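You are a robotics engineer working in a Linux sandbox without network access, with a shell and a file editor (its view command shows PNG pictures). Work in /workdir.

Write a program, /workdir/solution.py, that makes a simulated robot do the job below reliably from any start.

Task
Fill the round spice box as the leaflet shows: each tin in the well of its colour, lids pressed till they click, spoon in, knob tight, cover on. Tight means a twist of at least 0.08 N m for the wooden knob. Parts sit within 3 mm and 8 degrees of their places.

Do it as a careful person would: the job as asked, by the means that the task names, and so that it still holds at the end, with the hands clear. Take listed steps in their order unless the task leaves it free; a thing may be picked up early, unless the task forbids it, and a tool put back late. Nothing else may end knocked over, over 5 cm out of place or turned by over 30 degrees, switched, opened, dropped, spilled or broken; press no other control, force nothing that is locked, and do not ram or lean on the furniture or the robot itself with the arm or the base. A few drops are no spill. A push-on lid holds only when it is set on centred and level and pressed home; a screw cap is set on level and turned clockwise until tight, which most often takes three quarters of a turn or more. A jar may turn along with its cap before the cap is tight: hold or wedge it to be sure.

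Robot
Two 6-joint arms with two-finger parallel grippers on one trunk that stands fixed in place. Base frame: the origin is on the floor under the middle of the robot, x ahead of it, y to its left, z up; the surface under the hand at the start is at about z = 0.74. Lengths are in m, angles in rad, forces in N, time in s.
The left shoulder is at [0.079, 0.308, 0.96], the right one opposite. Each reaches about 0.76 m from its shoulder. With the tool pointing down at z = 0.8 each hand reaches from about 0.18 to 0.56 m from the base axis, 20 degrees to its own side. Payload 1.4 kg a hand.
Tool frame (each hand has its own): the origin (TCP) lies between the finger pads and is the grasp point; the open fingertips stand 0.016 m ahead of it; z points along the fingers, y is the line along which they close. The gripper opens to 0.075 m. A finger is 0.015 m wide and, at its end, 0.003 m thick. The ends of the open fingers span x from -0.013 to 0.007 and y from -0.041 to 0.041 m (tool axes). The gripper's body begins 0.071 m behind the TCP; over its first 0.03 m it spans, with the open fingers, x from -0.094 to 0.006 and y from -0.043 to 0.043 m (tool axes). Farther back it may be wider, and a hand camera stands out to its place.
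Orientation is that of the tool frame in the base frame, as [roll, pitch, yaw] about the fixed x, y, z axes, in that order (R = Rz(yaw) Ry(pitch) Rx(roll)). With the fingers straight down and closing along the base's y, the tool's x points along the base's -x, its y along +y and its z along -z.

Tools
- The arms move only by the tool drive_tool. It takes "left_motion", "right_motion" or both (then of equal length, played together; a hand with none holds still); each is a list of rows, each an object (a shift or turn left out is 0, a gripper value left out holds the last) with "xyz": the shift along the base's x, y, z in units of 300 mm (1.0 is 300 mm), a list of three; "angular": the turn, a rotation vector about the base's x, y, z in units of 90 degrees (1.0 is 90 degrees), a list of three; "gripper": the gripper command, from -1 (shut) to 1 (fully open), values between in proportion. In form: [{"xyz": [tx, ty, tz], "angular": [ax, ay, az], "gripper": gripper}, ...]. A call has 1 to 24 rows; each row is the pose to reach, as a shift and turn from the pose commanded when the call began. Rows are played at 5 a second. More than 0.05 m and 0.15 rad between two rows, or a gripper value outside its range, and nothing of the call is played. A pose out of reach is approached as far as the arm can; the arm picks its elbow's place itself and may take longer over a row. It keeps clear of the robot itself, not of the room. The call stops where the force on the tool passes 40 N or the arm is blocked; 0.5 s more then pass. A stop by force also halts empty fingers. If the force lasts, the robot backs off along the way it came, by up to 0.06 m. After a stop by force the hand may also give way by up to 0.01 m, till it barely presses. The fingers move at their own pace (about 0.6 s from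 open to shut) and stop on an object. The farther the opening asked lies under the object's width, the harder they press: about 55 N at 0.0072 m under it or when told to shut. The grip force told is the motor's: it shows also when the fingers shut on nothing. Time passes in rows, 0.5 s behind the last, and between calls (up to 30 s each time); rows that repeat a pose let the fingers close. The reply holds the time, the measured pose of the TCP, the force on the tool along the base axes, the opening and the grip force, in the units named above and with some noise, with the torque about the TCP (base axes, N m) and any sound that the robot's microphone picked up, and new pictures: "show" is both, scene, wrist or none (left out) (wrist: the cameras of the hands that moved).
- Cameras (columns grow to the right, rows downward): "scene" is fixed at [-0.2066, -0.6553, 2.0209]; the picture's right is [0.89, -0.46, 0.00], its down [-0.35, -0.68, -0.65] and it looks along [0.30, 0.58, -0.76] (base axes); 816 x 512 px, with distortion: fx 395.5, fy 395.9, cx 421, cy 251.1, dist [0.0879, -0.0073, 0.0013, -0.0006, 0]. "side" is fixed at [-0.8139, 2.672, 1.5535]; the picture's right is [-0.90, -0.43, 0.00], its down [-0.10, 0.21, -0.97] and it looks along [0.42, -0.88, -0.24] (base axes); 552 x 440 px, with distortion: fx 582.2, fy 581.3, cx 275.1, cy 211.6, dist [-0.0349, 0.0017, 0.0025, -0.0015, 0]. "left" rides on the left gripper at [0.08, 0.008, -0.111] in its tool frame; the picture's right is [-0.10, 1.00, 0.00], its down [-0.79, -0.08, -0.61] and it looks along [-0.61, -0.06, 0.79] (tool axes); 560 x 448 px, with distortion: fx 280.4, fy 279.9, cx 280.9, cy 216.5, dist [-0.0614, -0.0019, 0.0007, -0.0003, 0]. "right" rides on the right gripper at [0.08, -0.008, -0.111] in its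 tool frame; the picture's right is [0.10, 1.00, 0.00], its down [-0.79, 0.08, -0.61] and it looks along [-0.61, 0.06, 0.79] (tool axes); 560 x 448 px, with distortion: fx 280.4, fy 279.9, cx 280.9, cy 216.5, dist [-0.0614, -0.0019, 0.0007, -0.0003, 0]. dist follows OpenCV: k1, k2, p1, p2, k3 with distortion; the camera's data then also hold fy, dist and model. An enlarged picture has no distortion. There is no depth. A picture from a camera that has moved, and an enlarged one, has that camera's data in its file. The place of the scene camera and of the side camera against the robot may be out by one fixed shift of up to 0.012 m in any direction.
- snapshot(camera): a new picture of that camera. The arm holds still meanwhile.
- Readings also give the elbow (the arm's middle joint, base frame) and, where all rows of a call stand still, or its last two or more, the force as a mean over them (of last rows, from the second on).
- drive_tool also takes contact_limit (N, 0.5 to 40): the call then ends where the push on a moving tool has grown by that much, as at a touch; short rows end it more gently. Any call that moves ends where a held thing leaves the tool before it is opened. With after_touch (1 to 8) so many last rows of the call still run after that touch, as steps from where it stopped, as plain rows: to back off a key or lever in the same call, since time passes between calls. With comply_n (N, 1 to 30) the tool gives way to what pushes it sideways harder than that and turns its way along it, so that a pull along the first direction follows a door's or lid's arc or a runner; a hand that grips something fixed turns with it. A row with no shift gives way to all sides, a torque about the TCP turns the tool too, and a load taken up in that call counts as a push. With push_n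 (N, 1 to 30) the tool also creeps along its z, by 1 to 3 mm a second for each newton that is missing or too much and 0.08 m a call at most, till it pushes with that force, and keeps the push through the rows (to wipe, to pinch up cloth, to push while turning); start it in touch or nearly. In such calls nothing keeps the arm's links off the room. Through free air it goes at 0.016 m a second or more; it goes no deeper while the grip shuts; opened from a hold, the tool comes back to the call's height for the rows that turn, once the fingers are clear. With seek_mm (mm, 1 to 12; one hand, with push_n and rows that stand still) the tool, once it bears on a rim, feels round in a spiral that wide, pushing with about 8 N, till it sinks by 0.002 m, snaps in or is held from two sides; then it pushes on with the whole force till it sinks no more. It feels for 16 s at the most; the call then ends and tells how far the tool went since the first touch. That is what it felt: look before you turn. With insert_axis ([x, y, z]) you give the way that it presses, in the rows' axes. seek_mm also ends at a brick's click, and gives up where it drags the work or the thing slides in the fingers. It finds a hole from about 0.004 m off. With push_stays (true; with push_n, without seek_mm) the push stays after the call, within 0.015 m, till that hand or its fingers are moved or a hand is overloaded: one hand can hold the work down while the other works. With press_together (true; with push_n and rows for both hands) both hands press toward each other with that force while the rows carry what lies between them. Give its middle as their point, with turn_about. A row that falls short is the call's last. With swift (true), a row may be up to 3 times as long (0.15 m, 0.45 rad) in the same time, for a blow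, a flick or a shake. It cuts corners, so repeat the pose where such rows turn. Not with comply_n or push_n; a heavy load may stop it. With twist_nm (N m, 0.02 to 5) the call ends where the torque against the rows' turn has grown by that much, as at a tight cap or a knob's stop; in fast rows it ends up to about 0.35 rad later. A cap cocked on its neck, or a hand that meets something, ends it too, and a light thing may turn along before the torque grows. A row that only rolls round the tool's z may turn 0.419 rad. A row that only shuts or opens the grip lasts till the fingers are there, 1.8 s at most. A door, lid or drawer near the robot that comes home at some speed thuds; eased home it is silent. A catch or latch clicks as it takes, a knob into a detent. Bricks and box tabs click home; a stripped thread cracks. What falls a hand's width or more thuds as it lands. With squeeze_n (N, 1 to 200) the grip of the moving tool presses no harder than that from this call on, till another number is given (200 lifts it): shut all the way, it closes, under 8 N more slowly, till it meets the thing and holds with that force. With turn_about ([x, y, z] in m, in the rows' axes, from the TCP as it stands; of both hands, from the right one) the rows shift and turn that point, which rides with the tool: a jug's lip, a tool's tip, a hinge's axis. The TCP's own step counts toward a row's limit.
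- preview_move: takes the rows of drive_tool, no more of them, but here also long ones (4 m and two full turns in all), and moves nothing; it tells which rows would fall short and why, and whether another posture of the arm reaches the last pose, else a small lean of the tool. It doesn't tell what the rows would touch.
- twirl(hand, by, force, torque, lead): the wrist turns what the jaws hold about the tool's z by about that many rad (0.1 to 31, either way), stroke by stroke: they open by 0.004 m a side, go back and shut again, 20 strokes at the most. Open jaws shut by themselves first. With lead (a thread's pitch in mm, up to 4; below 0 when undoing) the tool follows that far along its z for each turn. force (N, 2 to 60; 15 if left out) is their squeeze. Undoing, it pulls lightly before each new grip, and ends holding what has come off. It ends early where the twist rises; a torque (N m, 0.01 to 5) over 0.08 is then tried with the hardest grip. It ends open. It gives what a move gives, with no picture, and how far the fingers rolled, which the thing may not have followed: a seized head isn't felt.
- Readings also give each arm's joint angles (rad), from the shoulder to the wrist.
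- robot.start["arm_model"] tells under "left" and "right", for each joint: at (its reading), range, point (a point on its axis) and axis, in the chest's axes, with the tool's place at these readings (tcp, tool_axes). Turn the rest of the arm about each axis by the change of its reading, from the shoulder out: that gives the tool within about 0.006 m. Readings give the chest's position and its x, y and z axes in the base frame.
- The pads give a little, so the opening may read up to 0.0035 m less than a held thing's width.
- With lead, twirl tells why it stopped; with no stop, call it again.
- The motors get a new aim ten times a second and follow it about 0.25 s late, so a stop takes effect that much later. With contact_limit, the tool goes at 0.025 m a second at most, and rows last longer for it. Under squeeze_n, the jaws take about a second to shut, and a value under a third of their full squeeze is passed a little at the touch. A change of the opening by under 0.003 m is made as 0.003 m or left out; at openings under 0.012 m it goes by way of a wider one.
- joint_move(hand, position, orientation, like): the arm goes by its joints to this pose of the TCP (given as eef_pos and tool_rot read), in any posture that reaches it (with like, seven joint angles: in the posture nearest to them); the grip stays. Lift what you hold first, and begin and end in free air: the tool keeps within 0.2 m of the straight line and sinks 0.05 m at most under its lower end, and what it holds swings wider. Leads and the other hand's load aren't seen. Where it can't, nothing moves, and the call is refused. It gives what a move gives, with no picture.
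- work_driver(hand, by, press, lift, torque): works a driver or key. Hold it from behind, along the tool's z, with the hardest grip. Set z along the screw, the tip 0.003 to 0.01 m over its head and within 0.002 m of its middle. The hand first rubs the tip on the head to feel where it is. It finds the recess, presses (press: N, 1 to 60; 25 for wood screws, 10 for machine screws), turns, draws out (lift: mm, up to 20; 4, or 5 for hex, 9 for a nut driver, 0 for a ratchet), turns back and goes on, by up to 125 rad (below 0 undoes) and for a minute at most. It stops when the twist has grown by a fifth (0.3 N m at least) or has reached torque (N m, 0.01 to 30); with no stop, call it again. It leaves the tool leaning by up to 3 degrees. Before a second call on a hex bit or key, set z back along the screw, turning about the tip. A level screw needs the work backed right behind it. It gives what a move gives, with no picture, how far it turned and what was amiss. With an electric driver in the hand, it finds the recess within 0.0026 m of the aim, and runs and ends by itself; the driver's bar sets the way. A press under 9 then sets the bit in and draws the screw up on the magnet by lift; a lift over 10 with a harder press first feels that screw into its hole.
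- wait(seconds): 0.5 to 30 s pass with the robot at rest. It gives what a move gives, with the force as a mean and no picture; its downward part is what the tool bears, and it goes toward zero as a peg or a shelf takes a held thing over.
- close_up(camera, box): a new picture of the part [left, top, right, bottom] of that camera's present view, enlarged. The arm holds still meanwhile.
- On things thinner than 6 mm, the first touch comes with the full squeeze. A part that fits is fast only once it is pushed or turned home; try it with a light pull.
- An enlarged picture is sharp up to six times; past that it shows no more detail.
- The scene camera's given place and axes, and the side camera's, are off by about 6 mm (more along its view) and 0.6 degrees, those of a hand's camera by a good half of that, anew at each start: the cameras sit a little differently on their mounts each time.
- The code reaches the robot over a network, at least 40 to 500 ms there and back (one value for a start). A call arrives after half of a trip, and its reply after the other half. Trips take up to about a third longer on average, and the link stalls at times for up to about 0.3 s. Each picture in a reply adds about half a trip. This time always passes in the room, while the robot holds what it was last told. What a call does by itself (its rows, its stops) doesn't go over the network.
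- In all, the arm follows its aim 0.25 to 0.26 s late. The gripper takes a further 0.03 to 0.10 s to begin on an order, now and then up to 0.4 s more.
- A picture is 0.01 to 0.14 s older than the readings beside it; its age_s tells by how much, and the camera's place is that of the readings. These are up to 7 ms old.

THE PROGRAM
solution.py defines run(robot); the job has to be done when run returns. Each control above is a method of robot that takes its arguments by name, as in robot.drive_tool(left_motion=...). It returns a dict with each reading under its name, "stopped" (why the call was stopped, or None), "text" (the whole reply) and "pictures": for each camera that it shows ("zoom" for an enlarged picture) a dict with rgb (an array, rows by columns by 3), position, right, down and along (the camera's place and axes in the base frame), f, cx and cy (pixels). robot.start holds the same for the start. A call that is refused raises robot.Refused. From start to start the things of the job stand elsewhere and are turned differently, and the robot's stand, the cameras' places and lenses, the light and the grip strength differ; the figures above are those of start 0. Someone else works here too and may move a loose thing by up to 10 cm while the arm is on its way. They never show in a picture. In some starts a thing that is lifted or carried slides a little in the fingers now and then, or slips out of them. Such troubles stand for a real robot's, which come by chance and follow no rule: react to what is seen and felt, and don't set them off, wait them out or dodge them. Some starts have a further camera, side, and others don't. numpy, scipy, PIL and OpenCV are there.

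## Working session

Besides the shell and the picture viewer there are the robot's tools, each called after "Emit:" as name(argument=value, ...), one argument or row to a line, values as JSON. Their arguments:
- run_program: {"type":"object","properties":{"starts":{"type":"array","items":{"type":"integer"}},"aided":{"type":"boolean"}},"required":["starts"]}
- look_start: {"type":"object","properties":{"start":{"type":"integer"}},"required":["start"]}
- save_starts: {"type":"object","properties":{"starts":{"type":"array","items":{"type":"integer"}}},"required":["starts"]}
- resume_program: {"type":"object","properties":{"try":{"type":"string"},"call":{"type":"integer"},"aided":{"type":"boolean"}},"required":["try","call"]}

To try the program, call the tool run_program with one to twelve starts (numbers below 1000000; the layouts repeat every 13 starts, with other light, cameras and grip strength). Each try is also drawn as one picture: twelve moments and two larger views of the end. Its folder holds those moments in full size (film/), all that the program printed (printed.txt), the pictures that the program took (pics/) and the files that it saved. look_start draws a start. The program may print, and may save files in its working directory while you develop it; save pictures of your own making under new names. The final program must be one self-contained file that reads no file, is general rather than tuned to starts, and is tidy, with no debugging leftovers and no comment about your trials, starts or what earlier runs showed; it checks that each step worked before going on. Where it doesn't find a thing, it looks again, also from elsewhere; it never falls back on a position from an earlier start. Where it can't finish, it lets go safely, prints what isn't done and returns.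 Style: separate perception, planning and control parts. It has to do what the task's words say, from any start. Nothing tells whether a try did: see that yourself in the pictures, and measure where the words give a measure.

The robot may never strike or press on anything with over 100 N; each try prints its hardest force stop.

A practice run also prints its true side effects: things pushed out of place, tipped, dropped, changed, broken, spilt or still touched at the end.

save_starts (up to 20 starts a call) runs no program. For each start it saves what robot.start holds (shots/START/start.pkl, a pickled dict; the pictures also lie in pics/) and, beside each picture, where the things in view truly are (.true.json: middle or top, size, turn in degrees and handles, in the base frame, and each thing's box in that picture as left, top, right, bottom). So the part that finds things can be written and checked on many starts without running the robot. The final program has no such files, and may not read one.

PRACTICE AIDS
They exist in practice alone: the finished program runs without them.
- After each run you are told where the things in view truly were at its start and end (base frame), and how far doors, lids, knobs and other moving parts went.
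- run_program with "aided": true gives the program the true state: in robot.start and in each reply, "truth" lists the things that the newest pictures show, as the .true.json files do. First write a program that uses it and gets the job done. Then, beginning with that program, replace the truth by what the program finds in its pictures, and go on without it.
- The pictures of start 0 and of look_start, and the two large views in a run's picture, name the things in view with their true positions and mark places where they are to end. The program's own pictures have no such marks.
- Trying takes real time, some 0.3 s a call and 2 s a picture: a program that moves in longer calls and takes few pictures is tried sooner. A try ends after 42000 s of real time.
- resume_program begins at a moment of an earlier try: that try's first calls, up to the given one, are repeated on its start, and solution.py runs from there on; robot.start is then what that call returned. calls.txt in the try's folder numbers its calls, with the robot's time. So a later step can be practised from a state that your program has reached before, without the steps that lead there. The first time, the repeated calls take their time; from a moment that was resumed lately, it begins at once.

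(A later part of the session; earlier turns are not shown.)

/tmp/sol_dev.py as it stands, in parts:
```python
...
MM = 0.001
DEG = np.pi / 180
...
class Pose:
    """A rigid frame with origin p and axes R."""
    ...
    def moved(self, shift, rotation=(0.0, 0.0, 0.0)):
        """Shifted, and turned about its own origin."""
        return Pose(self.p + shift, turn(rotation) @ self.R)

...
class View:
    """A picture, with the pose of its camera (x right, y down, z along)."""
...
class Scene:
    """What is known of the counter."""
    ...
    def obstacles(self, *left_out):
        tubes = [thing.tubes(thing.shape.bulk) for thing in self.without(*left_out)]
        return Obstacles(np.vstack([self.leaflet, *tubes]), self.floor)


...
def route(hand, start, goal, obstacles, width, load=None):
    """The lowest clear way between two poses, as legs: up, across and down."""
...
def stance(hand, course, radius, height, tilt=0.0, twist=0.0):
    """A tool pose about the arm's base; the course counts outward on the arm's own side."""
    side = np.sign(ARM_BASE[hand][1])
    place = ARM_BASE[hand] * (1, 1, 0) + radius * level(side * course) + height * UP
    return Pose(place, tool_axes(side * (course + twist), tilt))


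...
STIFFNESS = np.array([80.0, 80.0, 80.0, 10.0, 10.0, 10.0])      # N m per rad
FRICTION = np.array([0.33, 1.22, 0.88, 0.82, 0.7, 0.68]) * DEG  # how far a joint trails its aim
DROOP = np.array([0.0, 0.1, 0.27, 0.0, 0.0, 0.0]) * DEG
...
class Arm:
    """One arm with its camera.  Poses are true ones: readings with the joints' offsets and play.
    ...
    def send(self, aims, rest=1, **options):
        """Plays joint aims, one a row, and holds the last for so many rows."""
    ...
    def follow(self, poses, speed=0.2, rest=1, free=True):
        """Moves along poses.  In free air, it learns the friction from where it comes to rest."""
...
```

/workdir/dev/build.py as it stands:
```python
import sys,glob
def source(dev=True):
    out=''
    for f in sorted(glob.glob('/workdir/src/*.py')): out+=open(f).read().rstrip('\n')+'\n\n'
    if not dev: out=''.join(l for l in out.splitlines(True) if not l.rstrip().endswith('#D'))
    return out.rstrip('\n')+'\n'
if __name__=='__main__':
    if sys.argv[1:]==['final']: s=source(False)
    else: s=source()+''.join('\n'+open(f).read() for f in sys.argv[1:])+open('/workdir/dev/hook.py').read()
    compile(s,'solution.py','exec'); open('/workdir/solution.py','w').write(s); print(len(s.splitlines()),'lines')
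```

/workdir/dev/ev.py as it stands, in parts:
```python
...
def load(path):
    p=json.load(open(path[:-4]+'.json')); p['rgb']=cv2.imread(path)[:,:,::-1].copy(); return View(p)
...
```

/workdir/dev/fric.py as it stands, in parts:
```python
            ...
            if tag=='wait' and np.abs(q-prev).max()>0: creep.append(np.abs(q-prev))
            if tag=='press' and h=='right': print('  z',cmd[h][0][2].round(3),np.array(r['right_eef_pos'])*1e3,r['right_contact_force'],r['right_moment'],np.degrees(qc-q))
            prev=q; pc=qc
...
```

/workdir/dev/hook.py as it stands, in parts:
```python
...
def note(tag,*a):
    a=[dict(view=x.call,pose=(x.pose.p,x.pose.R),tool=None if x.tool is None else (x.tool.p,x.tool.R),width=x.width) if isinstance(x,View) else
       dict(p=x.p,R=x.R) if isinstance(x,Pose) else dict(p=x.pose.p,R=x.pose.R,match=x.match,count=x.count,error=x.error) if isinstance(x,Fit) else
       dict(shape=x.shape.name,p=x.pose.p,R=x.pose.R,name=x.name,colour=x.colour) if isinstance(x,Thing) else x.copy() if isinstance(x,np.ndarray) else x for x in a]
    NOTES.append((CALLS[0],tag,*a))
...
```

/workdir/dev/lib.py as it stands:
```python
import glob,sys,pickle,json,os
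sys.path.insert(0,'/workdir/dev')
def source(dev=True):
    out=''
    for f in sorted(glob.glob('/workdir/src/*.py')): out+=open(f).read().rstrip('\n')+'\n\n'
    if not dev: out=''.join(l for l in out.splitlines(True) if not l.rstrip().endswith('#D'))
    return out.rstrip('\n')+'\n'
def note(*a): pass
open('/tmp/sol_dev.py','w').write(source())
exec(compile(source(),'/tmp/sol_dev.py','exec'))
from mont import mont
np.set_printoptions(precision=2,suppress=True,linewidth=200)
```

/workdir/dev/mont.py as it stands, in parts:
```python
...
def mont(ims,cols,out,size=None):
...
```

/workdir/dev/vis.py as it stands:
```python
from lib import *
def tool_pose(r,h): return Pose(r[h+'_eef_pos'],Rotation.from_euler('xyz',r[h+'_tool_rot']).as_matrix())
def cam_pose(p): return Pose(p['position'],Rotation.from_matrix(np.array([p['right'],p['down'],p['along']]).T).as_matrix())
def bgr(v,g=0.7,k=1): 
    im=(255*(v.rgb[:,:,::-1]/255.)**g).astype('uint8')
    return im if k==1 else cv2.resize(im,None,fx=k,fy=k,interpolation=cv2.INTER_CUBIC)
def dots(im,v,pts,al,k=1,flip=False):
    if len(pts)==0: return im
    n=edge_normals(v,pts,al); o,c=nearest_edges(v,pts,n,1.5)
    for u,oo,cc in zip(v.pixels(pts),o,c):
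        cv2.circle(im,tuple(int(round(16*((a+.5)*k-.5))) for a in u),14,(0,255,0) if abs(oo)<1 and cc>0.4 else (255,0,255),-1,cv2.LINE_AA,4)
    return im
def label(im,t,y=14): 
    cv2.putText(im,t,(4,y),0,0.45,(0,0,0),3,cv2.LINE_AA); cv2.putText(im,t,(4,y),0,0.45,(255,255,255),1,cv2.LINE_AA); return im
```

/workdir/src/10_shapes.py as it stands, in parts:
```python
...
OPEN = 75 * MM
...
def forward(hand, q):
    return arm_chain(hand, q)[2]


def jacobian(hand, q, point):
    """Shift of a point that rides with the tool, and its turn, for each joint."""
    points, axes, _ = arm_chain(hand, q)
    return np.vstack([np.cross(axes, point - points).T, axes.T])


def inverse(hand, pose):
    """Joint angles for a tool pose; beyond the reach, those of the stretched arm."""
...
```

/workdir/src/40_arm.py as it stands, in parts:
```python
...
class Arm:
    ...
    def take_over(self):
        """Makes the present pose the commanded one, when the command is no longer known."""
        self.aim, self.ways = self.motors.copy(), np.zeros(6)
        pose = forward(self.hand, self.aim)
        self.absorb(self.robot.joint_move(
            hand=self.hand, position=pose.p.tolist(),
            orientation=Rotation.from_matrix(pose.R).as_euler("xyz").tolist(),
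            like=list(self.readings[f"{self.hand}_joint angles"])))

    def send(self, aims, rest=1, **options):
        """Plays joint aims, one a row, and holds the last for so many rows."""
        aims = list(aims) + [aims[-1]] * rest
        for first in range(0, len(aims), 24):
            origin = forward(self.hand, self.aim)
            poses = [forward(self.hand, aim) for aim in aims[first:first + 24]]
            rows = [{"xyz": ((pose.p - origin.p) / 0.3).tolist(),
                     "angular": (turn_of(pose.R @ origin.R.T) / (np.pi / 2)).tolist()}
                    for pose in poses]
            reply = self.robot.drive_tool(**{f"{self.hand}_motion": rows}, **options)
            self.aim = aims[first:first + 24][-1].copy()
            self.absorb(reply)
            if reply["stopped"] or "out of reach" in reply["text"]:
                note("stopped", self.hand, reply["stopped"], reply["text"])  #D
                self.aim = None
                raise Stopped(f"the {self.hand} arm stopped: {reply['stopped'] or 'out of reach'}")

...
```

```bash
cd /workdir && cat >> dev/vis.py <<'E'
def notes(run): return pickle.load(open(f'/workdir/runs/{run}/notes.pkl','rb'))
def P(d): return Pose(d['p'],d['R'])
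def view(run,d):
    n,c=d['view']; f=f'/workdir/runs/{run}/pics/{n:03d}_{c}'; p=json.load(open(f+'.json')); p['rgb']=cv2.imread(f+'.png')[:,:,::-1].copy()
    v=View(p,Pose(*d['pose']),d['tool'] and Pose(*d['tool']),d['width']); v.call=d['view']; return v
def truth(k): return json.load(open(f'/workdir/shots/{k%13}/pics/000_left.true.json'))['things']
E
python - <<'E'
import sys; sys.path.insert(0,'dev')
from vis import *
for run in('009_start0','009_start8','009_start10'):
    N=notes(run); F=[n for n in N if n[1]=='follow']
    print(run,[n[2:4] for n in N if n[1]=='stopped'])
    e=np.array([n[3]*n[4] for n in F]); run_=np.array([n[5] for n in F]); p=np.array([n[6] for n in F])
    for j in range(6):
        m=run_[:,j]>0.6; print(j,m.sum(),'over %.2f sd %.2f'%(e[m,j].mean(),e[m,j].std()),' still: rms %.2f'%np.sqrt((np.array([n[3] for n in F])[~m,j]**2).mean()))
    print('pos rms',np.sqrt((p**2).mean(0)))
N=notes('009_start8'); k=0
for n in N:
    if n[1] in('follow','settle','nudge','nudged','end') and n[0]>40 and k<60:
        k+=1; print(n[0],n[1],*[a.astype(int) if getattr(a,'dtype',0)==bool else a for a in n[3:]])
E
```

```text
009_start0 []
0 27 over 0.07 sd 0.15  still: rms 0.07
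1 41 over -0.02 sd 0.24  still: rms 0.16
2 43 over -0.10 sd 0.36  still: rms 0.16
3 41 over -0.05 sd 0.33  still: rms 0.23
4 17 over -0.03 sd 0.32  still: rms 0.21
5 15 over -0.03 sd 0.19  still: rms 0.30
pos rms [1.03 1.33 1.5 ]
009_start8 []
0 27 over 0.04 sd 0.19  still: rms 0.08
1 42 over -0.03 sd 0.22  still: rms 0.26
2 43 over -0.06 sd 0.38  still: rms 0.46
3 41 over -0.04 sd 0.35  still: rms 0.23
4 17 over -0.01 sd 0.26  still: rms 0.30
5 16 over -0.05 sd 0.24  still: rms 0.28
pos rms [1.25 1.32 1.66]
009_start10 []
0 26 over 0.03 sd 0.18  still: rms 0.07
1 42 over -0.05 sd 0.18  still: rms 0.38
2 43 over -0.06 sd 0.24  still: rms 0.97
3 39 over -0.04 sd 0.23  still: rms 0.30
4 18 over -0.03 sd 0.29  still: rms 0.28
5 15 over -0.06 sd 0.18  still: rms 0.27
pos rms [1.15 1.32 1.25]
41 nudged [ 0.04 -0.29  0.51  0.    0.06  0.08]
41 settle [ 2.05  0.19 -0.31  0.43  0.53  2.22]
41 nudge [ 0.    0.    0.   -0.41  0.    0.  ] [0 0 0 0 0 0]
42 nudged [ 0.01  0.05 -0.06  0.06  0.04  0.12]
42 settle [ 2.08  0.1  -0.3   0.43  0.48  2.3 ]
42 nudge [ 0.    0.    0.   -0.4   0.   -0.49] [0 0 0 0 0 1]
43 nudged [ 0.02 -0.03  0.08 -0.82 -0.   -0.44]
43 settle [-1.51 -0.28 -0.18  0.35  1.25  2.2 ]
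43 end
44 follow [-0.    0.02 -0.5   0.49 -0.   -0.2 ] [ 1.  1.  1. -1.  1. -1.] [0.   1.   1.53 2.53 0.   0.  ] [ 0.97 -0.05  1.91]
45 follow [-0.14 -0.02 -0.32  0.41  0.27 -0.07] [ 1.  1. -1.  1. -1. -1.] [ 3.11 14.47 28.47  4.12  8.21  4.19] [ 0.27 -1.98  1.47]
46 follow [-0.09 -0.02 -0.19  0.11 -0.14 -0.15] [ 1.  1.  1. -1. -1. -1.] [0.14 0.98 3.39 4.42 0.27 0.  ] [ 0.68 -0.28  1.07]
46 settle [-0.74  0.19 -1.11 -0.11  0.12 -0.1 ]
46 nudge [0.   0.18 0.   0.   0.   0.87] [0 0 0 0 0 1]
47 nudged [-0.02  0.09  0.12 -0.08 -0.23  0.59]
47 settle [ 0.02 -0.69  0.1  -0.37 -0.1   0.04]
47 nudge [ 0.    0.    0.08  0.    0.   -1.36] [0 0 0 0 0 1]
48 nudged [ 0.08  0.21  0.11 -0.05  0.   -1.09]
48 settle [ 0.66 -0.64  2.35 -0.12 -0.2  -0.7 ]
48 nudge [ 0.   -0.36  0.12  0.    0.   -1.05] [0 1 0 0 0 0]
49 nudged [-0.07 -0.16  0.05 -0.07 -0.15 -1.36]
49 settle [-0.33 -0.44  1.19  0.1   0.29 -2.01]
49 nudge [ 0.   -0.27  0.2   0.    0.   -0.49] [0 0 0 0 0 0]
50 nudged [ 0.1  -0.22  0.32 -0.03  0.1  -0.19]
50 settle [ 0.87 -0.33  1.09  0.17  0.26 -2.21]
50 nudge [ 0.   -0.12  0.   -0.06  0.   -0.58] [0 0 0 0 0 0]
51 nudged [-0.04 -0.41  0.43 -0.26 -0.06 -0.88]
51 settle [ 0.74  0.22 -0.25  0.39  0.72 -3.03]
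51 end
51 settle [-2.05 -0.04 -0.25  0.39  0.72 -3.03]
51 nudge [ 0.   -0.21  0.39  0.    0.    0.88] [0 0 0 0 0 1]
52 nudged [ 0.01 -0.3   0.5  -0.08  0.04  0.62]
52 settle [-0.05  0.09 -0.14  0.33  0.54 -2.79]
52 nudge [0.   0.   0.   0.   0.   0.21] [0 0 0 0 0 0]
53 nudged [-0.    0.01  0.02 -0.03  0.02  0.48]
53 settle [ 0.16 -0.19 -0.04  0.19  0.43 -2.35]
53 nudge [ 0.   0.   0.   0.   0.  -0.6] [0 0 0 0 0 1]
54 nudged [-0.01  0.01 -0.02  0.03 -0.03 -0.22]
54 settle [ 0.18 -0.18 -0.03  0.19  0.42 -2.35]
54 nudge [ 0.    0.    0.    0.    0.   -0.39] [0 0 0 0 0 0]
55 nudged [-0.03  0.05 -0.09  0.08 -0.08 -0.51]
55 settle [-0.01  0.   -0.01  0.3   0.46 -2.7 ]
55 end
56 follow [ 0.   -0.15 -0.55  0.41 -0.   -0.29] [ 1.  1.  1. -1. -1. -1.] [0.   0.73 1.61 2.34 0.   0.  ] [1.64 0.08 3.62]
57 follow [-0.17  0.21 -0.08 -0.22 -0.14 -0.09] [-1. -1.  1.  1.  1.  1.] [19.74 10.06  8.37  7.76 10.85 28.23] [ 0.91 -1.03 -1.  ]
58 follow [-0.12 -0.01  0.02 -0.1  -0.14  0.09] [ 1.  1.  1. -1.  1.  1.] [0.53 1.01 2.96 3.88 0.14 0.  ] [ 0.22 -0.4  -0.  ]
58 settle [-0.3   0.33 -0.01 -0.14  0.11  0.17]
58 nudge [0.   0.   0.05 0.   0.   0.33] [0 0 0 0 0 0]
59 nudged [ 0.02 -0.08  0.13 -0.17  0.05  0.02]
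59 settle [-0.47  0.36 -0.03 -0.08  0.22  0.18]
59 nudge [0.   0.   0.08 0.   0.   0.33] [0 0 0 0 0 0]
60 nudged [-0.    0.26 -0.06  0.09 -0.05  0.22]
60 settle [ 0.15  0.07  1.51 -0.18 -0.06  0.4 ]
60 nudge [ 0.   -0.27  0.08  0.    0.    0.11] [0 1 0 0 0 0]
61 nudged [ 0.13 -0.31  0.41 -0.22  0.11  0.52]
61 settle [ 0.74 -1.14  1.19 -0.22  0.06  0.79]
61 nudge [ 0.   -0.16  0.   -0.1   0.   -1.62] [0 0 0 0 0 1]
62 nudged [-0.01 -0.01  0.03 -0.2   0.06 -1.46]
62 settle [ 0.08  0.05  1.17  0.12  0.2  -0.27]
62 nudge [ 0.   -0.2   0.06  0.    0.    0.  ] [0 0 0 0 0 0]
```

```bash
cd /workdir && cat > dev/aimlog.py <<'E'
from vis import *
def replay(run,h):
    N=notes(run); cmd=None; out=[]
    for n in N:
        if n[1]!='call': continue
        name,k,r=n[2:]
        if name=='joint_move' and k['hand']==h: cmd=Pose(k['position'],Rotation.from_euler('xyz',k['orientation']).as_matrix())
        elif name=='drive_tool' and h+'_motion' in k:
            row=k[h+'_motion'][-1]; cmd=cmd.moved(np.array(row.get('xyz',[0,0,0]))*0.3,np.array(row.get('angular',[0,0,0]))*np.pi/2)
        else: continue
        T=tool_pose(r,h); q=inverse(h,T); W=np.r_[r[h+'_contact_force'],r[h+'_moment']]
        out.append(dict(n=n[0],aim=inverse(h,cmd),q=q,tau=-W@jacobian(h,q,T.p),r=r,k=k,cmd=cmd,T=T))
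    return out
E
python - <<'E'
import sys; sys.path.insert(0,'dev')
from aimlog import *
R=replay('009_start8','right')
A=np.array([d['aim']-d['q'] for d in R]); T=np.array([d['tau'] for d in R])
for j in range(6):
    k=np.polyfit(A[:,j],T[:,j],1); print(j,k,'res deg %.2f'%np.degrees(np.std(A[:,j]-(T[:,j]-k[1])/k[0])))
for a,d in zip(R,R[1:]):
    if 40<d['n']<62: print(d['n'],len(d['k']['right_motion']),'daim',(d['aim']-a['aim'])/DEG,'dq',(d['q']-a['q'])/DEG,'lead',(d['aim']-d['q'])/DEG,'tau',d['tau']/STIFFNESS/DEG)
E
```

```text
0 [41.73  0.03] res deg 0.36
1 [1.73 0.53] res deg 17.66
2 [97.53  0.69] res deg 0.61
3 [-34.11   0.71] res deg 1.80
4 [ 1.88 -0.02] res deg 3.66
5 [3.7  0.02] res deg 1.56
41 2 daim [-0.    0.    0.11 -0.   -0.    0.17] dq [ 0.04 -0.29  0.51  0.    0.06  0.08] lead [ 0.11 -1.08  0.17 -0.2   0.46  0.44] tau [ 0.2   0.45  1.83 10.55 -0.8   1.51]
42 2 daim [-0.   -0.   -0.   -0.41 -0.    0.  ] dq [ 0.01  0.05 -0.06  0.06  0.04  0.12] lead [ 0.1  -1.12  0.23 -0.67  0.41  0.32] tau [ 0.05  0.19  0.98  5.93 -0.03  0.91]
43 2 daim [ 0.    0.    0.   -0.4   0.   -1.27] dq [ 0.02 -0.03  0.08 -0.82 -0.   -0.44] lead [ 0.08 -1.09  0.15 -0.25  0.41 -0.5 ] tau [ 0.19  0.3   1.51  8.96 -0.44  0.61]
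44 8 daim [ 0.    2.98  1.66 -2.61  0.    0.  ] dq [-0.09  1.03  1.03 -2.04 -0.03 -0.2 ] lead [ 0.17  0.87  0.78 -0.82  0.45 -0.3 ] tau [-0.04  0.66  0.45 -0.38  0.21 -0.2 ]
45 8 daim [  3.05  14.78 -30.34   5.73  -9.21  -4.4 ] dq [  2.97  14.45 -28.8    4.52  -7.94  -4.27] lead [ 0.25  1.19 -0.77  0.4  -0.83 -0.43] tau [  0.02  -0.96  -2.28 -13.53  -0.24  -1.45]
46 6 daim [ 0.1   0.97  4.78 -5.49 -0.19  0.  ] dq [ 0.06  0.96  3.2  -4.32 -0.42 -0.08] lead [ 0.29  1.21  0.82 -0.78 -0.61 -0.36] tau [ 0.27  0.47  0.35  0.39 -0.91 -0.15]
47 2 daim [-0.    0.18  0.   -0.    0.    1.48] dq [-0.02  0.09  0.12 -0.08 -0.23  0.59] lead [ 0.31  1.29  0.7  -0.7  -0.37  0.53] tau [ 0.39  0.8   0.63  1.28 -1.26  0.65]
48 2 daim [-0.    0.    0.08  0.   -0.   -2.29] dq [ 0.08  0.21  0.11 -0.05  0.   -1.09] lead [ 0.23  1.08  0.66 -0.65 -0.37 -0.67] tau [ 0.08  0.52  0.07 -1.92 -0.3  -0.67]
49 3 daim [ 0.   -2.84  0.12  0.    0.   -1.05] dq [-0.07 -0.16  0.05 -0.07 -0.15 -1.36] lead [ 0.3  -1.6   0.72 -0.58 -0.23 -0.36] tau [ 0.01  0.41  1.71 11.05 -0.24  0.63]
50 2 daim [-0.   -0.27  0.2   0.   -0.   -0.49] dq [ 0.1  -0.22  0.32 -0.03  0.1  -0.19] lead [ 0.21 -1.65  0.61 -0.55 -0.32 -0.66] tau [ 0.38  0.67  2.21 13.79 -1.49  1.32]
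51 2 daim [ 0.   -0.12  0.   -0.06  0.   -0.58] dq [-0.04 -0.41  0.43 -0.26 -0.06 -0.88] lead [ 0.25 -1.36  0.18 -0.35 -0.26 -0.36] tau [ 0.31  0.43  1.78 11.51 -1.16  1.1 ]
52 2 daim [-0.   -0.21  0.39  0.    0.    1.64] dq [ 0.01 -0.3   0.5  -0.08  0.04  0.62] lead [ 0.24 -1.27  0.08 -0.28 -0.3   0.67] tau [ 0.51  0.58  1.89 11.6  -1.7   1.52]
53 2 daim [ 0.    0.   -0.    0.    0.    0.21] dq [-0.    0.01  0.02 -0.03  0.02  0.48] lead [ 0.24 -1.28  0.06 -0.25 -0.32  0.4 ] tau [ 0.18  0.05  1.34  9.77 -0.78  1.34]
54 2 daim [ 0.   -0.    0.   -0.    0.   -1.38] dq [-0.01  0.01 -0.02  0.03 -0.03 -0.22] lead [ 0.25 -1.29  0.08 -0.27 -0.3  -0.75] tau [ 0.55  0.32  1.58 10.42 -1.83  0.95]
55 2 daim [ 0.   -0.    0.    0.   -0.   -0.39] dq [-0.03  0.05 -0.09  0.08 -0.08 -0.51] lead [ 0.28 -1.34  0.17 -0.36 -0.22 -0.63] tau [ 0.21  0.46  1.57  9.82 -0.82  0.74]
56 9 daim [-0.    3.18  1.59 -2.46 -0.   -0.  ] dq [ 0.07  0.58  1.06 -1.93  0.12 -0.29] lead [ 0.21  1.26  0.69 -0.88 -0.34 -0.33] tau [ 0.31  1.07  0.85  1.81 -0.69  0.13]
57 11 daim [-20.19 -12.47   8.21   9.16  11.58  29.02] dq [-19.91  -9.85   8.29   7.54  10.7   28.14] lead [-0.07 -1.36  0.61  0.74  0.53  0.55] tau [ 0.02  0.14  1.46 10.67  0.01  0.57]
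58 7 daim [ 0.8   3.42  2.94 -5.38  0.1   0.  ] dq [ 0.41  1.    2.98 -3.98 -0.01  0.18] lead [ 0.33  1.06  0.56 -0.66  0.64  0.38] tau [ 0.2   0.76  0.81  2.12 -0.32  0.59]
59 2 daim [ 0.   -0.    0.05  0.    0.    0.33] dq [ 0.02 -0.08  0.13 -0.17  0.05  0.02] lead [ 0.31  1.14  0.48 -0.49  0.59  0.69] tau [ 0.27  0.75  0.58  0.56 -0.6   0.59]
60 2 daim [-0.    0.    0.08 -0.   -0.    0.33] dq [-0.    0.26 -0.06  0.09 -0.05  0.22] lead [ 0.31  0.88  0.61 -0.58  0.64  0.8 ] tau [ 0.08  0.43  0.01 -2.03  0.    0.22]
61 2 daim [ 0.   -2.39  0.08  0.    0.    0.11] dq [ 0.13 -0.31  0.41 -0.22  0.11  0.52] lead [ 0.18 -1.21  0.28 -0.36  0.53  0.4 ] tau [ 0.14  0.49  1.75 10.22 -0.48  0.42]
```

```bash
cd /workdir && python - <<'E'
import sys; sys.path.insert(0,'dev')
from aimlog import *
def jr(r,h):
    j=np.array(r[h+'_joint angles'])[[0,1,3,4,5,6]]; s=1 if h=='left' else -1
    return np.array([-s*j[0],j[1],j[2],j[3],s*(np.pi/2-j[4]),-s*j[5]])
for run,lo,hi in(('009_start8',40,62),('009_start0',40,70)):
  R=replay(run,'right')
  for a,d in zip(R,R[1:]):
    if lo<d['n']<hi: print(d['n'],len(d['k']['right_motion']),'%.1f'%(d['r']['time_s']-a['r']['time_s']),'daim',(d['aim']-a['aim'])/DEG,'dq',(jr(d['r'],'right')-jr(a['r'],'right'))/DEG,'lead',(d['aim']-jr(d['r'],'right'))/DEG,'dp',(d['T'].p-a['T'].p)/MM)
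print(R[50]['r']['text'])
E
```

```text
41 2 1.1 daim [-0.    0.    0.11 -0.   -0.    0.17] dq [ 0.   -0.34  0.63 -0.06  0.    0.11] lead [ 0.08 -1.11  0.15 -0.22  0.45  0.37] dp [-2.6 -0.1 -0.4]
42 2 1.1 daim [-0.   -0.   -0.   -0.41 -0.    0.  ] dq [ 0.    0.   -0.11  0.06  0.    0.  ] lead [ 0.08 -1.11  0.26 -0.69  0.45  0.37] dp [0. 0. 0.]
43 2 1.2 daim [ 0.    0.    0.   -0.4   0.   -1.27] dq [ 0.    0.    0.11 -0.8   0.06 -0.4 ] lead [ 0.08 -1.11  0.15 -0.29  0.39 -0.5 ] dp [ 3.2  0.1 -0.2]
44 8 2.3 daim [ 0.    2.98  1.66 -2.61  0.    0.  ] dq [-0.11  1.03  0.92 -2.01 -0.06 -0.23] lead [ 0.19  0.85  0.89 -0.89  0.45 -0.27] dp [  1.   -0.5 -10.1]
45 8 2.3 daim [  3.05  14.78 -30.34   5.73  -9.21  -4.4 ] dq [  2.92  14.5  -28.71   4.41  -8.02  -4.3 ] lead [ 0.32  1.13 -0.75  0.43 -0.75 -0.37] dp [112.9  55.4  31.5]
46 6 1.9 daim [ 0.1   0.97  4.78 -5.49 -0.19  0.  ] dq [ 0.11  0.86  3.21 -4.18 -0.29 -0.06] lead [ 0.3   1.24  0.82 -0.88 -0.65 -0.31] dp [  0.4   1.7 -20.4]
47 2 1.1 daim [-0.    0.18  0.   -0.    0.    1.48] dq [ 0.    0.11  0.06 -0.11 -0.29  0.57] lead [ 0.3   1.3   0.77 -0.76 -0.37  0.59] dp [-0.8  0.8 -1.2]
48 2 1.1 daim [-0.    0.    0.08  0.   -0.   -2.29] dq [ 0.06  0.23  0.11  0.    0.06 -1.09] lead [ 0.24  1.07  0.73 -0.76 -0.42 -0.61] dp [-0.3 -0.1 -2.2]
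49 3 1.4 daim [ 0.   -2.84  0.12  0.    0.   -1.05] dq [-0.06 -0.11  0.   -0.11 -0.17 -1.32] lead [ 0.3  -1.66  0.84 -0.65 -0.25 -0.34] dp [ 1.  -0.9  1.1]
50 2 1.1 daim [-0.   -0.27  0.2   0.   -0.   -0.49] dq [ 0.06 -0.29  0.4  -0.06  0.   -0.17] lead [ 0.24 -1.64  0.65 -0.59 -0.25 -0.66] dp [-1.2  0.2  0.1]
51 2 1.1 daim [ 0.   -0.12  0.   -0.06  0.   -0.58] dq [ 0.   -0.29  0.4  -0.23  0.11 -0.8 ] lead [ 0.24 -1.47  0.25 -0.42 -0.37 -0.44] dp [ 0.  -0.7  1.3]
52 2 1.1 daim [-0.   -0.21  0.39  0.    0.    1.64] dq [ 0.   -0.34  0.4   0.    0.    0.46] lead [ 0.24 -1.34  0.23 -0.42 -0.37  0.74] dp [-2.1  0.  -0.1]
53 2 1.1 daim [ 0.    0.   -0.    0.    0.    0.21] dq [0.   0.   0.   0.   0.   0.52] lead [ 0.24 -1.34  0.23 -0.42 -0.37  0.44] dp [-0.2  0.2 -0.1]
54 2 1.1 daim [ 0.   -0.    0.   -0.    0.   -1.38] dq [ 0.    0.    0.    0.   -0.11 -0.17] lead [ 0.24 -1.34  0.23 -0.42 -0.25 -0.77] dp [ 0.1 -0.1  0. ]
55 2 1.1 daim [ 0.   -0.    0.    0.   -0.   -0.39] dq [ 0.    0.    0.    0.    0.   -0.52] lead [ 0.24 -1.34  0.23 -0.42 -0.25 -0.64] dp [ 0.3 -0.3  0. ]
56 9 2.5 daim [-0.    3.18  1.59 -2.46 -0.   -0.  ] dq [ 0.    0.52  1.2  -2.06  0.   -0.29] lead [ 0.24  1.32  0.62 -0.82 -0.25 -0.35] dp [ 1.6  0.3 -8.4]
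57 11 3.0 daim [-20.19 -12.47   8.21   9.16  11.58  29.02] dq [-19.88  -9.8    8.31   7.56  10.71  28.07] lead [-0.06 -1.35  0.52  0.78  0.61  0.6 ] dp [ -69.9 -158.8   27.4]
58 7 2.1 daim [ 0.8   3.42  2.94 -5.38  0.1   0.  ] dq [ 0.4   0.97  2.86 -4.01  0.06  0.23] lead [ 0.34  1.09  0.59 -0.59  0.65  0.37] dp [ -0.2   3.1 -19. ]
59 2 1.1 daim [ 0.   -0.    0.05  0.    0.    0.33] dq [0. 0. 0. 0. 0. 0.] lead [ 0.34  1.09  0.64 -0.59  0.65  0.7 ] dp [0.1 0.  0. ]
60 2 1.1 daim [-0.    0.    0.08 -0.   -0.    0.33] dq [0.   0.23 0.   0.   0.   0.29] lead [ 0.34  0.86  0.72 -0.59  0.65  0.74] dp [-0.4  0.4 -1.5]
61 2 1.1 daim [ 0.   -2.39  0.08  0.    0.    0.11] dq [ 0.23 -0.29  0.4  -0.06  0.11  0.4 ] lead [ 0.11 -1.25  0.39 -0.53  0.54  0.46] dp [-0.7  1.1  0.3]
41 2 1.2 daim [ 0.   -0.06 -0.   -0.    0.    0.  ] dq [ 0.    0.   -0.06  0.    0.    0.  ] lead [ 0.17 -1.18  0.5  -0.61  0.52  0.63] dp [ 0.  -0.1  0. ]
42 2 1.2 daim [-0.   -0.07 -0.    0.   -0.   -0.  ] dq [0. 0. 0. 0. 0. 0.] lead [ 0.17 -1.25  0.5  -0.61  0.52  0.63] dp [0. 0. 0.]
43 2 1.1 daim [ 0.   -0.07  0.   -0.    0.    0.  ] dq [0. 0. 0. 0. 0. 0.] lead [ 0.17 -1.31  0.5  -0.61  0.52  0.63] dp [0.1 0.  0.5]
44 8 2.3 daim [ 0.    3.14  1.65 -2.55 -0.    0.  ] dq [ 0.    0.52  1.89 -2.69  0.    0.17] lead [ 0.17  1.31  0.26 -0.46  0.52  0.46] dp [ -0.3  -0.1 -10.6]
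45 8 2.5 daim [  3.25  14.47 -29.47   4.75  -9.07  -6.15] dq [  3.09  14.84 -28.99   4.18  -7.91  -5.1 ] lead [ 0.33  0.95 -0.22  0.1  -0.64 -0.59] dp [115.3  55.9  29.3]
46 6 2.0 daim [ 0.05  0.59  4.31 -5.33 -0.18  0.  ] dq [ 0.06  0.57  2.81 -3.9  -0.11  0.  ] lead [ 0.32  0.96  1.28 -1.34 -0.71 -0.59] dp [  0.7   0.6 -16. ]
47 2 1.4 daim [ 0.    0.39  0.    0.   -0.24  0.  ] dq [ 0.    0.    0.86 -0.92 -0.17  0.  ] lead [ 0.32  1.34  0.42 -0.42 -0.77 -0.59] dp [-0.9  1.  -3.9]
48 2 1.1 daim [-0.    0.    0.    0.    0.   -0.21] dq [ 0.    0.    0.    0.   -0.23  0.  ] lead [ 0.32  1.34  0.42 -0.42 -0.54 -0.8 ] dp [-0.3  1.  -0.5]
49 3 1.3 daim [-0.   -3.15  0.27  0.   -0.   -2.07] dq [ 0.   -0.11  0.    0.11  0.   -2.06] lead [ 0.32 -1.69  0.69 -0.53 -0.54 -0.81] dp [ 0.9 -1.1  1.2]
50 2 1.1 daim [ 0.   -0.15  0.21 -0.    0.   -0.32] dq [ 0.23 -0.11  0.11 -0.11  0.   -0.4 ] lead [ 0.09 -1.73  0.78 -0.42 -0.54 -0.73] dp [0.1 0.5 0.4]
51 2 1.3 daim [0.   0.   0.   0.   2.06 3.88] dq [-0.11 -0.06  0.23  0.    0.8   2.41] lead [ 0.21 -1.67  0.55 -0.42  0.72  0.74] dp [-2.  -1.5 -0.8]
52 2 1.2 daim [-0.   -0.31  0.33  0.    0.29  0.7 ] dq [ 0.11 -0.4   0.57  0.    0.52  0.57] lead [ 0.09 -1.58  0.32 -0.42  0.49  0.87] dp [-1.9 -1.   0.7]
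53 2 1.1 daim [ 0.   -0.    0.   -0.25  0.    1.72] dq [0.   0.   0.   0.   0.23 2.01] lead [ 0.09 -1.58  0.32 -0.67  0.26  0.58] dp [-0.8  0.7  0.1]
54 2 1.2 daim [-0.    0.   -0.   -0.29 -0.    0.65] dq [0.   0.   0.   0.   0.   0.52] lead [ 0.09 -1.58  0.32 -0.96  0.26  0.72] dp [0.  0.2 0. ]
55 2 1.2 daim [ 0.   -0.46  0.92 -1.16  0.    0.16] dq [ 0.   -0.29  0.4  -1.09 -0.11  0.06] lead [ 0.09 -1.75  0.84 -1.03  0.38  0.82] dp [2.1 0.6 0.4]
56 2 1.1 daim [ 0.   -0.12  0.31 -0.    0.    0.08] dq [-0.11 -0.34  0.69 -0.29  0.    0.  ] lead [ 0.21 -1.53  0.46 -0.75  0.38  0.9 ] dp [-1.5 -0.5 -0.1]
57 9 2.5 daim [ 0.    3.53  1.65 -2.38 -0.   -0.  ] dq [ 0.11  0.92  1.32 -2.29  0.11  0.4 ] lead [ 0.09  1.08  0.79 -0.83  0.26  0.5 ] dp [  0.8   0.9 -12.3]
58 10 2.7 daim [-20.09 -12.53   7.47  10.38   9.31  22.02] dq [-20.   -10.03   7.68   9.     8.88  21.83] lead [ 0.   -1.42  0.58  0.56  0.69  0.69] dp [ -69.4 -157.9   31.2]
59 7 2.1 daim [ 0.6   3.58  2.69 -5.39  0.26  0.  ] dq [ 0.29  1.43  2.69 -3.78  0.4   0.29] lead [ 0.31  0.73  0.58 -1.05  0.55  0.4 ] dp [ -0.2   1.2 -20.6]
60 2 1.1 daim [-0.    0.    0.   -0.17 -0.    0.25] dq [ 0.11  0.    0.   -0.52  0.    0.11] lead [ 0.2   0.73  0.58 -0.71  0.55  0.54] dp [ 1.9 -0.1  0. ]
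61 2 1.1 daim [-0.   -2.4   0.34 -0.    0.    0.6 ] dq [ 0.   -0.29  0.34  0.    0.17  0.52] lead [ 0.2  -1.39  0.58 -0.71  0.38  0.62] dp [-1.5  0.7  0.1]
62 2 1.2 daim [ 0.   -0.15 -0.    0.    0.    0.08] dq [0. 0. 0. 0. 0. 0.] lead [ 0.2  -1.53  0.58 -0.71  0.38  0.7 ] dp [0.  0.  0.1]
63 2 1.1 daim [-0.   -0.14 -0.    0.   -0.    0.19] dq [ 0.    0.    0.    0.   -0.06  0.4 ] lead [ 0.2  -1.67  0.58 -0.71  0.43  0.49] dp [0.1 0.1 0.2]
64 2 1.1 daim [ 0.   -0.11  0.   -0.    0.    0.  ] dq [0. 0. 0. 0. 0. 0.] lead [ 0.2  -1.78  0.58 -0.71  0.43  0.49] dp [ 0.  -0.1  0. ]
65 2 1.1 daim [ 0.31 -0.18  0.11  0.   -0.   -0.  ] dq [ 0.4  -0.74  0.    0.    0.06  0.06] lead [ 0.1  -1.22  0.69 -0.71  0.38  0.43] dp [1.7 2.4 4.6]
66 2 1.1 daim [-0.    0.    0.9  -0.73  0.   -2.53] dq [ 0.   -0.06  1.09 -0.8   0.   -1.26] lead [ 0.1  -1.16  0.5  -0.64  0.38 -0.83] dp [-3.  -0.3 -4.3]
67 2 1.1 daim [-0.    0.   -0.   -0.23 -0.   -0.35] dq [-0.11  0.    0.   -0.11 -0.06 -0.4 ] lead [ 0.22 -1.16  0.5  -0.76  0.43 -0.78] dp [ 0.1 -0.5 -0.1]
68 2 1.2 daim [ 0.    0.    0.   -0.18  0.    0.  ] dq [0.11 0.06 0.   0.11 0.   0.  ] lead [ 0.1  -1.22  0.5  -1.05  0.43 -0.78] dp [0.1 0.1 0. ]
69 2 1.1 daim [ 0.   -0.   -0.   -0.16  0.    0.  ] dq [ 0.   -0.06  0.   -0.29  0.06 -0.34] lead [ 0.1  -1.16  0.5  -0.92  0.38 -0.44] dp [ 1.2 -0.5  0.2]
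time_s: 108.1
left_eef_pos: [0.2173, 0.4575, 0.9817]
left_tool_rot: [-3.138, 0.012, -2.335]
left_contact_force: [4.4, 2.9, 1.5]
left_moment: [0.07, 0.01, 0.04]
left_gripper_width: 0.0749
left_gripper_force: 0.1
left_joint angles: [-0.791, -0.033, 0.0, 1.85, 1.312, 1.567, 0.016]
left_elbow: [0.0681, 0.3081, 1.2241]
right_eef_pos: [0.4275, -0.2694, 0.8695]
right_tool_rot: [-3.136, 0.44, 2.709]
right_contact_force: [-0.2, 0.8, 2.8]
right_moment: [0.04, 0.12, 0.07]
right_gripper_width: 0.0749
right_gripper_force: 0.1
right_joint angles: [0.131, 0.258, 0.0, 1.995, 0.513, 1.805, 0.518]
right_elbow: [0.146, -0.2891, 1.2149]
right joints allow a turn about the tool's z of: [1.571, -2.618]
chest position: [-0.0001, -0.0001, 0.96]
chest axes: [[1.0, 0.0, 0.0], [0.0, 1.0, 0.0], [0.0, 0.0, 1.0]]
```

```bash
cd /workdir && cat > dev/x_dither.py <<'E'
def jr(r,h):
    j=np.array(r[h+'_joint angles'])[[0,1,3,4,5,6]]; s=1 if h=='left' else -1
    return np.array([-s*j[0],j[1],j[2],j[3],s*(np.pi/2-j[4]),-s*j[5]])
def experiment(robot):
    scene=Scene(); h='right'; arm=Arm(robot,h); rng=np.random.default_rng(0)
    g=stance(h,-30*DEG,.47,.88,20*DEG)
    for leg in route(h,arm.pose,g,scene.obstacles(),OPEN): arm.follow(leg,0.15)
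    F=FRICTION+np.eye(6)[1]*2.5*DEG*0.07
    Q=lambda: jr(arm.readings,h)
    arm.send([Q()-DROOP],1)
    for group in ((0,2),(1,4),(3,5)):
        m=np.isin(np.arange(6),group)
        for k in (1.4,1.7,2.0,2.3,2.6,3.0,3.5):
            for s in (1,-1,1,-1):
                q=Q(); mid=np.where(m,q-DROOP,arm.aim)
                arm.send([mid,mid+m*s*k*F,mid],1,swift=True); note('pulse',group,k,s,(Q()-q)/DEG)
    for name,per,k0,k1,n in (('a',2,3.0,1.2,20),('b',2,2.4,1.2,20),('c',4,2.0,1.0,20),('d',4,1.6,0.9,20),('e',2,3.0,1.2,10)):
        for sign in (np.array([1,1,-1,1,1,1]),np.array([1,1,1,-1,1,1])):
            for rep in range(7):
                q=Q(); want=inverse(h,g)+rng.normal(size=6)*0.4*DEG; mid=want-DROOP
                wave=[1,-1] if per==2 else [1,1,-1,-1]
                t=arm.readings['time_s']
                arm.send([mid+wave[i%per]*sign*F*(k0+(k1-k0)*i/(n-1)) for i in range(n)]+[mid],1,swift=True)
                note('dither',name,sign,(want-q)/DEG,(Q()-want)/DEG,(forward(h,Q()).p-forward(h,want).p)/MM,arm.readings['time_s']-t)
E
python dev/build.py dev/x_dither.py
```

```text
987 lines
```

Emit:
run_program(
  starts=[0],
)

```text
start 0: the program ran to its end; ended at 464 s after 157 calls; force stops 0; side effects: none; picture: runs/010_start0/film.png
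truly, at the start (base frame, m): round spice box middle [0.454, -0.008, 0.755], turned -90.0 degrees; turmeric tin middle [0.458, 0.417, 0.765], turned -90.0 degrees; chili tin middle [0.293, 0.616, 0.761], turned -34.0 degrees; salt tin middle [0.438, 0.545, 0.761], turned 90.0 degrees; mint tin middle [0.264, -0.064, 0.761], turned -48.0 degrees; cumin tin middle [0.636, 0.578, 0.761], turned 43.0 degrees; mustard tin middle [0.458, 0.335, 0.765], turned -90.0 degrees; coriander tin middle [0.63, 0.299, 0.761], turned 61.0 degrees; spice spoon middle [0.439, -0.38, 0.777], turned -90.0 degrees; glazed box cover middle [0.479, -0.245, 0.779], turned -90.0 degrees; clear lid middle [0.557, 0.422, 0.755], turned -6.0 degrees; clear lid middle [0.381, 0.143, 0.751], turned 83.0 degrees; clear lid middle [0.381, 0.252, 0.755], turned 54.0 degrees; clear lid middle [0.539, 0.273, 0.755], turned 6.0 degrees; clear lid middle [0.286, 0.241, 0.755], turned -2.0 degrees; clear lid middle [0.37, -0.532, 0.751], turned 69.0 degrees
truly, at the end (base frame, m): round spice box middle [0.454, -0.008, 0.755], turned -90.0 degrees; turmeric tin middle [0.458, 0.417, 0.765], turned -90.0 degrees; chili tin middle [0.293, 0.616, 0.761], turned -34.0 degrees; salt tin middle [0.438, 0.545, 0.761], turned 90.0 degrees; mint tin middle [0.264, -0.064, 0.761], turned -48.0 degrees; cumin tin middle [0.636, 0.578, 0.761], turned 43.0 degrees; mustard tin middle [0.458, 0.335, 0.765], turned -90.0 degrees; coriander tin middle [0.63, 0.299, 0.761], turned 61.0 degrees; spice spoon middle [0.439, -0.38, 0.777], turned -90.0 degrees; glazed box cover middle [0.479, -0.245, 0.779], turned -90.0 degrees; clear lid middle [0.557, 0.422, 0.755], turned -6.0 degrees; clear lid middle [0.381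, 0.143, 0.751], turned 83.0 degrees; clear lid middle [0.381, 0.252, 0.755], turned 54.0 degrees; clear lid middle [0.539, 0.273, 0.755], turned 6.0 degrees; clear lid middle [0.286, 0.241, 0.755], turned -2.0 degrees; clear lid middle [0.37, -0.532, 0.751], turned 69.0 degrees
calls 157 real s 370 cpu 1
```

```bash
cd /workdir && python - <<'E'
import sys; sys.path.insert(0,'dev')
from vis import *
N=notes('010_start0')
for g in ((0,2),(1,4),(3,5)):
    for k in (1.4,1.7,2.0,2.3,2.6,3.0,3.5):
        D=np.array([n[5]*n[4] for n in N if n[1]=='pulse' and n[2]==g and n[3]==k]); o=np.delete(D,g,1)
        print(g,k,D[:,g[0]],D[:,g[1]],'others',np.abs(o).max(0))
for name in 'abcde':
    for s in(-1,1):
        D=[n for n in N if n[1]=='dither' and n[2]==name and n[3][2]==s]
        if D: e=np.array([n[5] for n in D]); p=np.array([n[6] for n in D]); print(name,s,'mean',e.mean(0),'sd',e.std(0),'pos',p.mean(0),p.std(0),'t %.1f'%D[0][7])
E
```

```text
(0, 2) 1.4 [-0.11 -0.   -0.11 -0.  ] [0.  0.4 0.  0.4] others [0. 0. 0. 0.]
(0, 2) 1.7 [ 0.   -0.11  0.   -0.  ] [-0.11  0.57  0.   -0.  ] others [0. 0. 0. 0.]
(0, 2) 2.0 [ 0.    0.11  0.   -0.11] [0.23 0.11 0.29 0.29] others [0. 0. 0. 0.]
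(0, 2) 2.3 [ 0.   -0.    0.11 -0.  ] [0.29 0.52 0.34 0.8 ] others [0.   0.06 0.   0.  ]
(0, 2) 2.6 [ 0.06 -0.    0.11 -0.  ] [0.06 0.17 0.97 0.57] others [0.   0.06 0.   0.  ]
(0, 2) 3.0 [ 0.   -0.    0.23 -0.06] [0.8  0.4  0.57 1.09] others [0.   0.06 0.   0.  ]
(0, 2) 3.5 [ 0.23 -0.11  0.17  0.17] [-0.17  1.2   1.38  0.8 ] others [0.   0.17 0.   0.11]
(1, 4) 1.4 [ 0. -0.  0. -0.] [ 0.   -0.    0.11 -0.  ] others [0.   0.4  0.   0.11]
(1, 4) 1.7 [ 0.   -0.    0.    0.11] [ 0.11  0.11  0.11 -0.  ] others [0.06 0.   0.   0.11]
(1, 4) 2.0 [0.   0.17 0.29 0.29] [0.17 0.06 0.06 0.06] others [0.   0.29 0.06 0.11]
(1, 4) 2.3 [0.29 0.52 0.52 0.52] [0.29 0.11 0.23 0.11] others [0.   0.06 0.06 0.11]
(1, 4) 2.6 [0.52 0.86 0.74 0.74] [0.4  0.4  0.4  0.23] others [0.06 0.06 0.06 0.11]
(1, 4) 3.0 [1.26 0.57 1.49 1.03] [0.52 0.4  0.4  0.4 ] others [0.06 0.06 0.   0.  ]
(1, 4) 3.5 [1.72 1.38 1.78 0.8 ] [0.52 0.69 0.4  0.52] others [0.06 0.29 0.   0.  ]
(3, 5) 1.4 [ 0.17 -0.    0.11 -0.  ] [ 0. -0.  0. -0.] others [0. 0. 0. 0.]
(3, 5) 1.7 [ 0.29 -0.    0.23 -0.  ] [ 0.11 -0.11  0.06  0.17] others [0.11 0.   0.   0.  ]
(3, 5) 2.0 [0.4  0.4  0.29 0.11] [0.11 0.29 0.06 0.06] others [0. 0. 0. 0.]
(3, 5) 2.3 [0.23 0.34 0.   0.4 ] [0.17 0.17 0.29 0.23] others [0.06 0.   0.11 0.11]
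(3, 5) 2.6 [0.52 0.17 0.46 0.06] [0.11 0.17 0.29 0.23] others [0.06 0.   0.   0.  ]
(3, 5) 3.0 [0.4  0.63 0.69 0.57] [0.4  0.46 0.29 0.52] others [0.   0.   0.   0.06]
(3, 5) 3.5 [0.8  0.4  0.92 0.63] [0.57 0.34 0.69 0.63] others [0.06 0.11 0.17 0.  ]
a -1 mean [ 0.01  0.01 -0.09  0.05  0.05 -0.05] sd [0.06 0.12 0.26 0.19 0.06 0.06] pos [0.25 0.03 0.31] [0.86 0.3  1.18] t 5.2
a 1 mean [ 0.05  0.   -0.48  0.07  0.1   0.01] sd [0.17 0.11 0.34 0.22 0.09 0.15] pos [1.77 1.22 2.36] [0.95 1.26 1.87] t 5.2
b -1 mean [ 0.03  0.29 -0.13  0.01  0.1   0.1 ] sd [0.1  0.18 0.17 0.15 0.05 0.07] pos [ 0.16  0.17 -1.61] [0.37 0.83 1.38] t 5.1
b 1 mean [ 0.08  0.08  0.15 -0.13  0.06  0.05] sd [0.08 0.21 0.41 0.24 0.1  0.1 ] pos [-0.55  0.33 -1.29] [1.25 0.75 2.58] t 5.2
c -1 mean [ 0.02  0.11 -0.02 -0.03  0.05  0.01] sd [0.04 0.16 0.29 0.16 0.08 0.1 ] pos [ 0.06  0.11 -0.69] [0.96 0.16 1.19] t 5.2
c 1 mean [ 0.11 -0.02 -0.11 -0.03  0.02  0.07] sd [0.08 0.15 0.34 0.22 0.12 0.12] pos [0.18 1.1  0.72] [0.72 0.6  1.43] t 5.1
d -1 mean [ 0.09  0.12 -0.09 -0.03  0.07 -0.01] sd [0.09 0.1  0.1  0.1  0.09 0.09] pos [ 0.1   0.66 -0.45] [0.48 0.7  0.48] t 5.1
d 1 mean [ 0.08  0.04 -0.31  0.16 -0.03 -0.04] sd [0.06 0.16 0.36 0.18 0.07 0.07] pos [0.37 0.99 1.15] [0.92 0.74 1.82] t 5.1
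e -1 mean [ 0.09  0.18  0.18 -0.2   0.12  0.02] sd [0.12 0.17 0.18 0.19 0.06 0.11] pos [-0.48  0.18 -2.18] [0.91 0.7  1.46] t 3.1
e 1 mean [ 0.11  0.07  0.01 -0.01  0.15  0.15] sd [0.16 0.27 0.54 0.33 0.07 0.17] pos [-0.37  0.44 -0.55] [1.24 1.55 2.11] t 3.1
```

```bash
cd /workdir && python - <<'E'
import sys; sys.path.insert(0,'dev')
from vis import *
run='009_start8'; N=notes(run)
mont([bgr(view(run,n[2]),0.8)[::-1,::-1] for n in N if n[1]=='look'],4,'v/a.png',(420,336))
E
```

```text
Traceback (most recent call last):
  File "<stdin>", line 4, in <module>
  File "/workdir/dev/vis.py", line 18, in view
    n,c=d['view']; f=f'/workdir/runs/{run}/pics/{n:03d}_{c}'; p=json.load(open(f+'.json')); p['rgb']=cv2.imread(f+'.png')[:,:,::-1].copy()
                                                                          ~~~~^^^^^^^^^^^
FileNotFoundError: [Errno 2] No such file or directory: '/workdir/runs/009_start8/pics/005_left.json'
```

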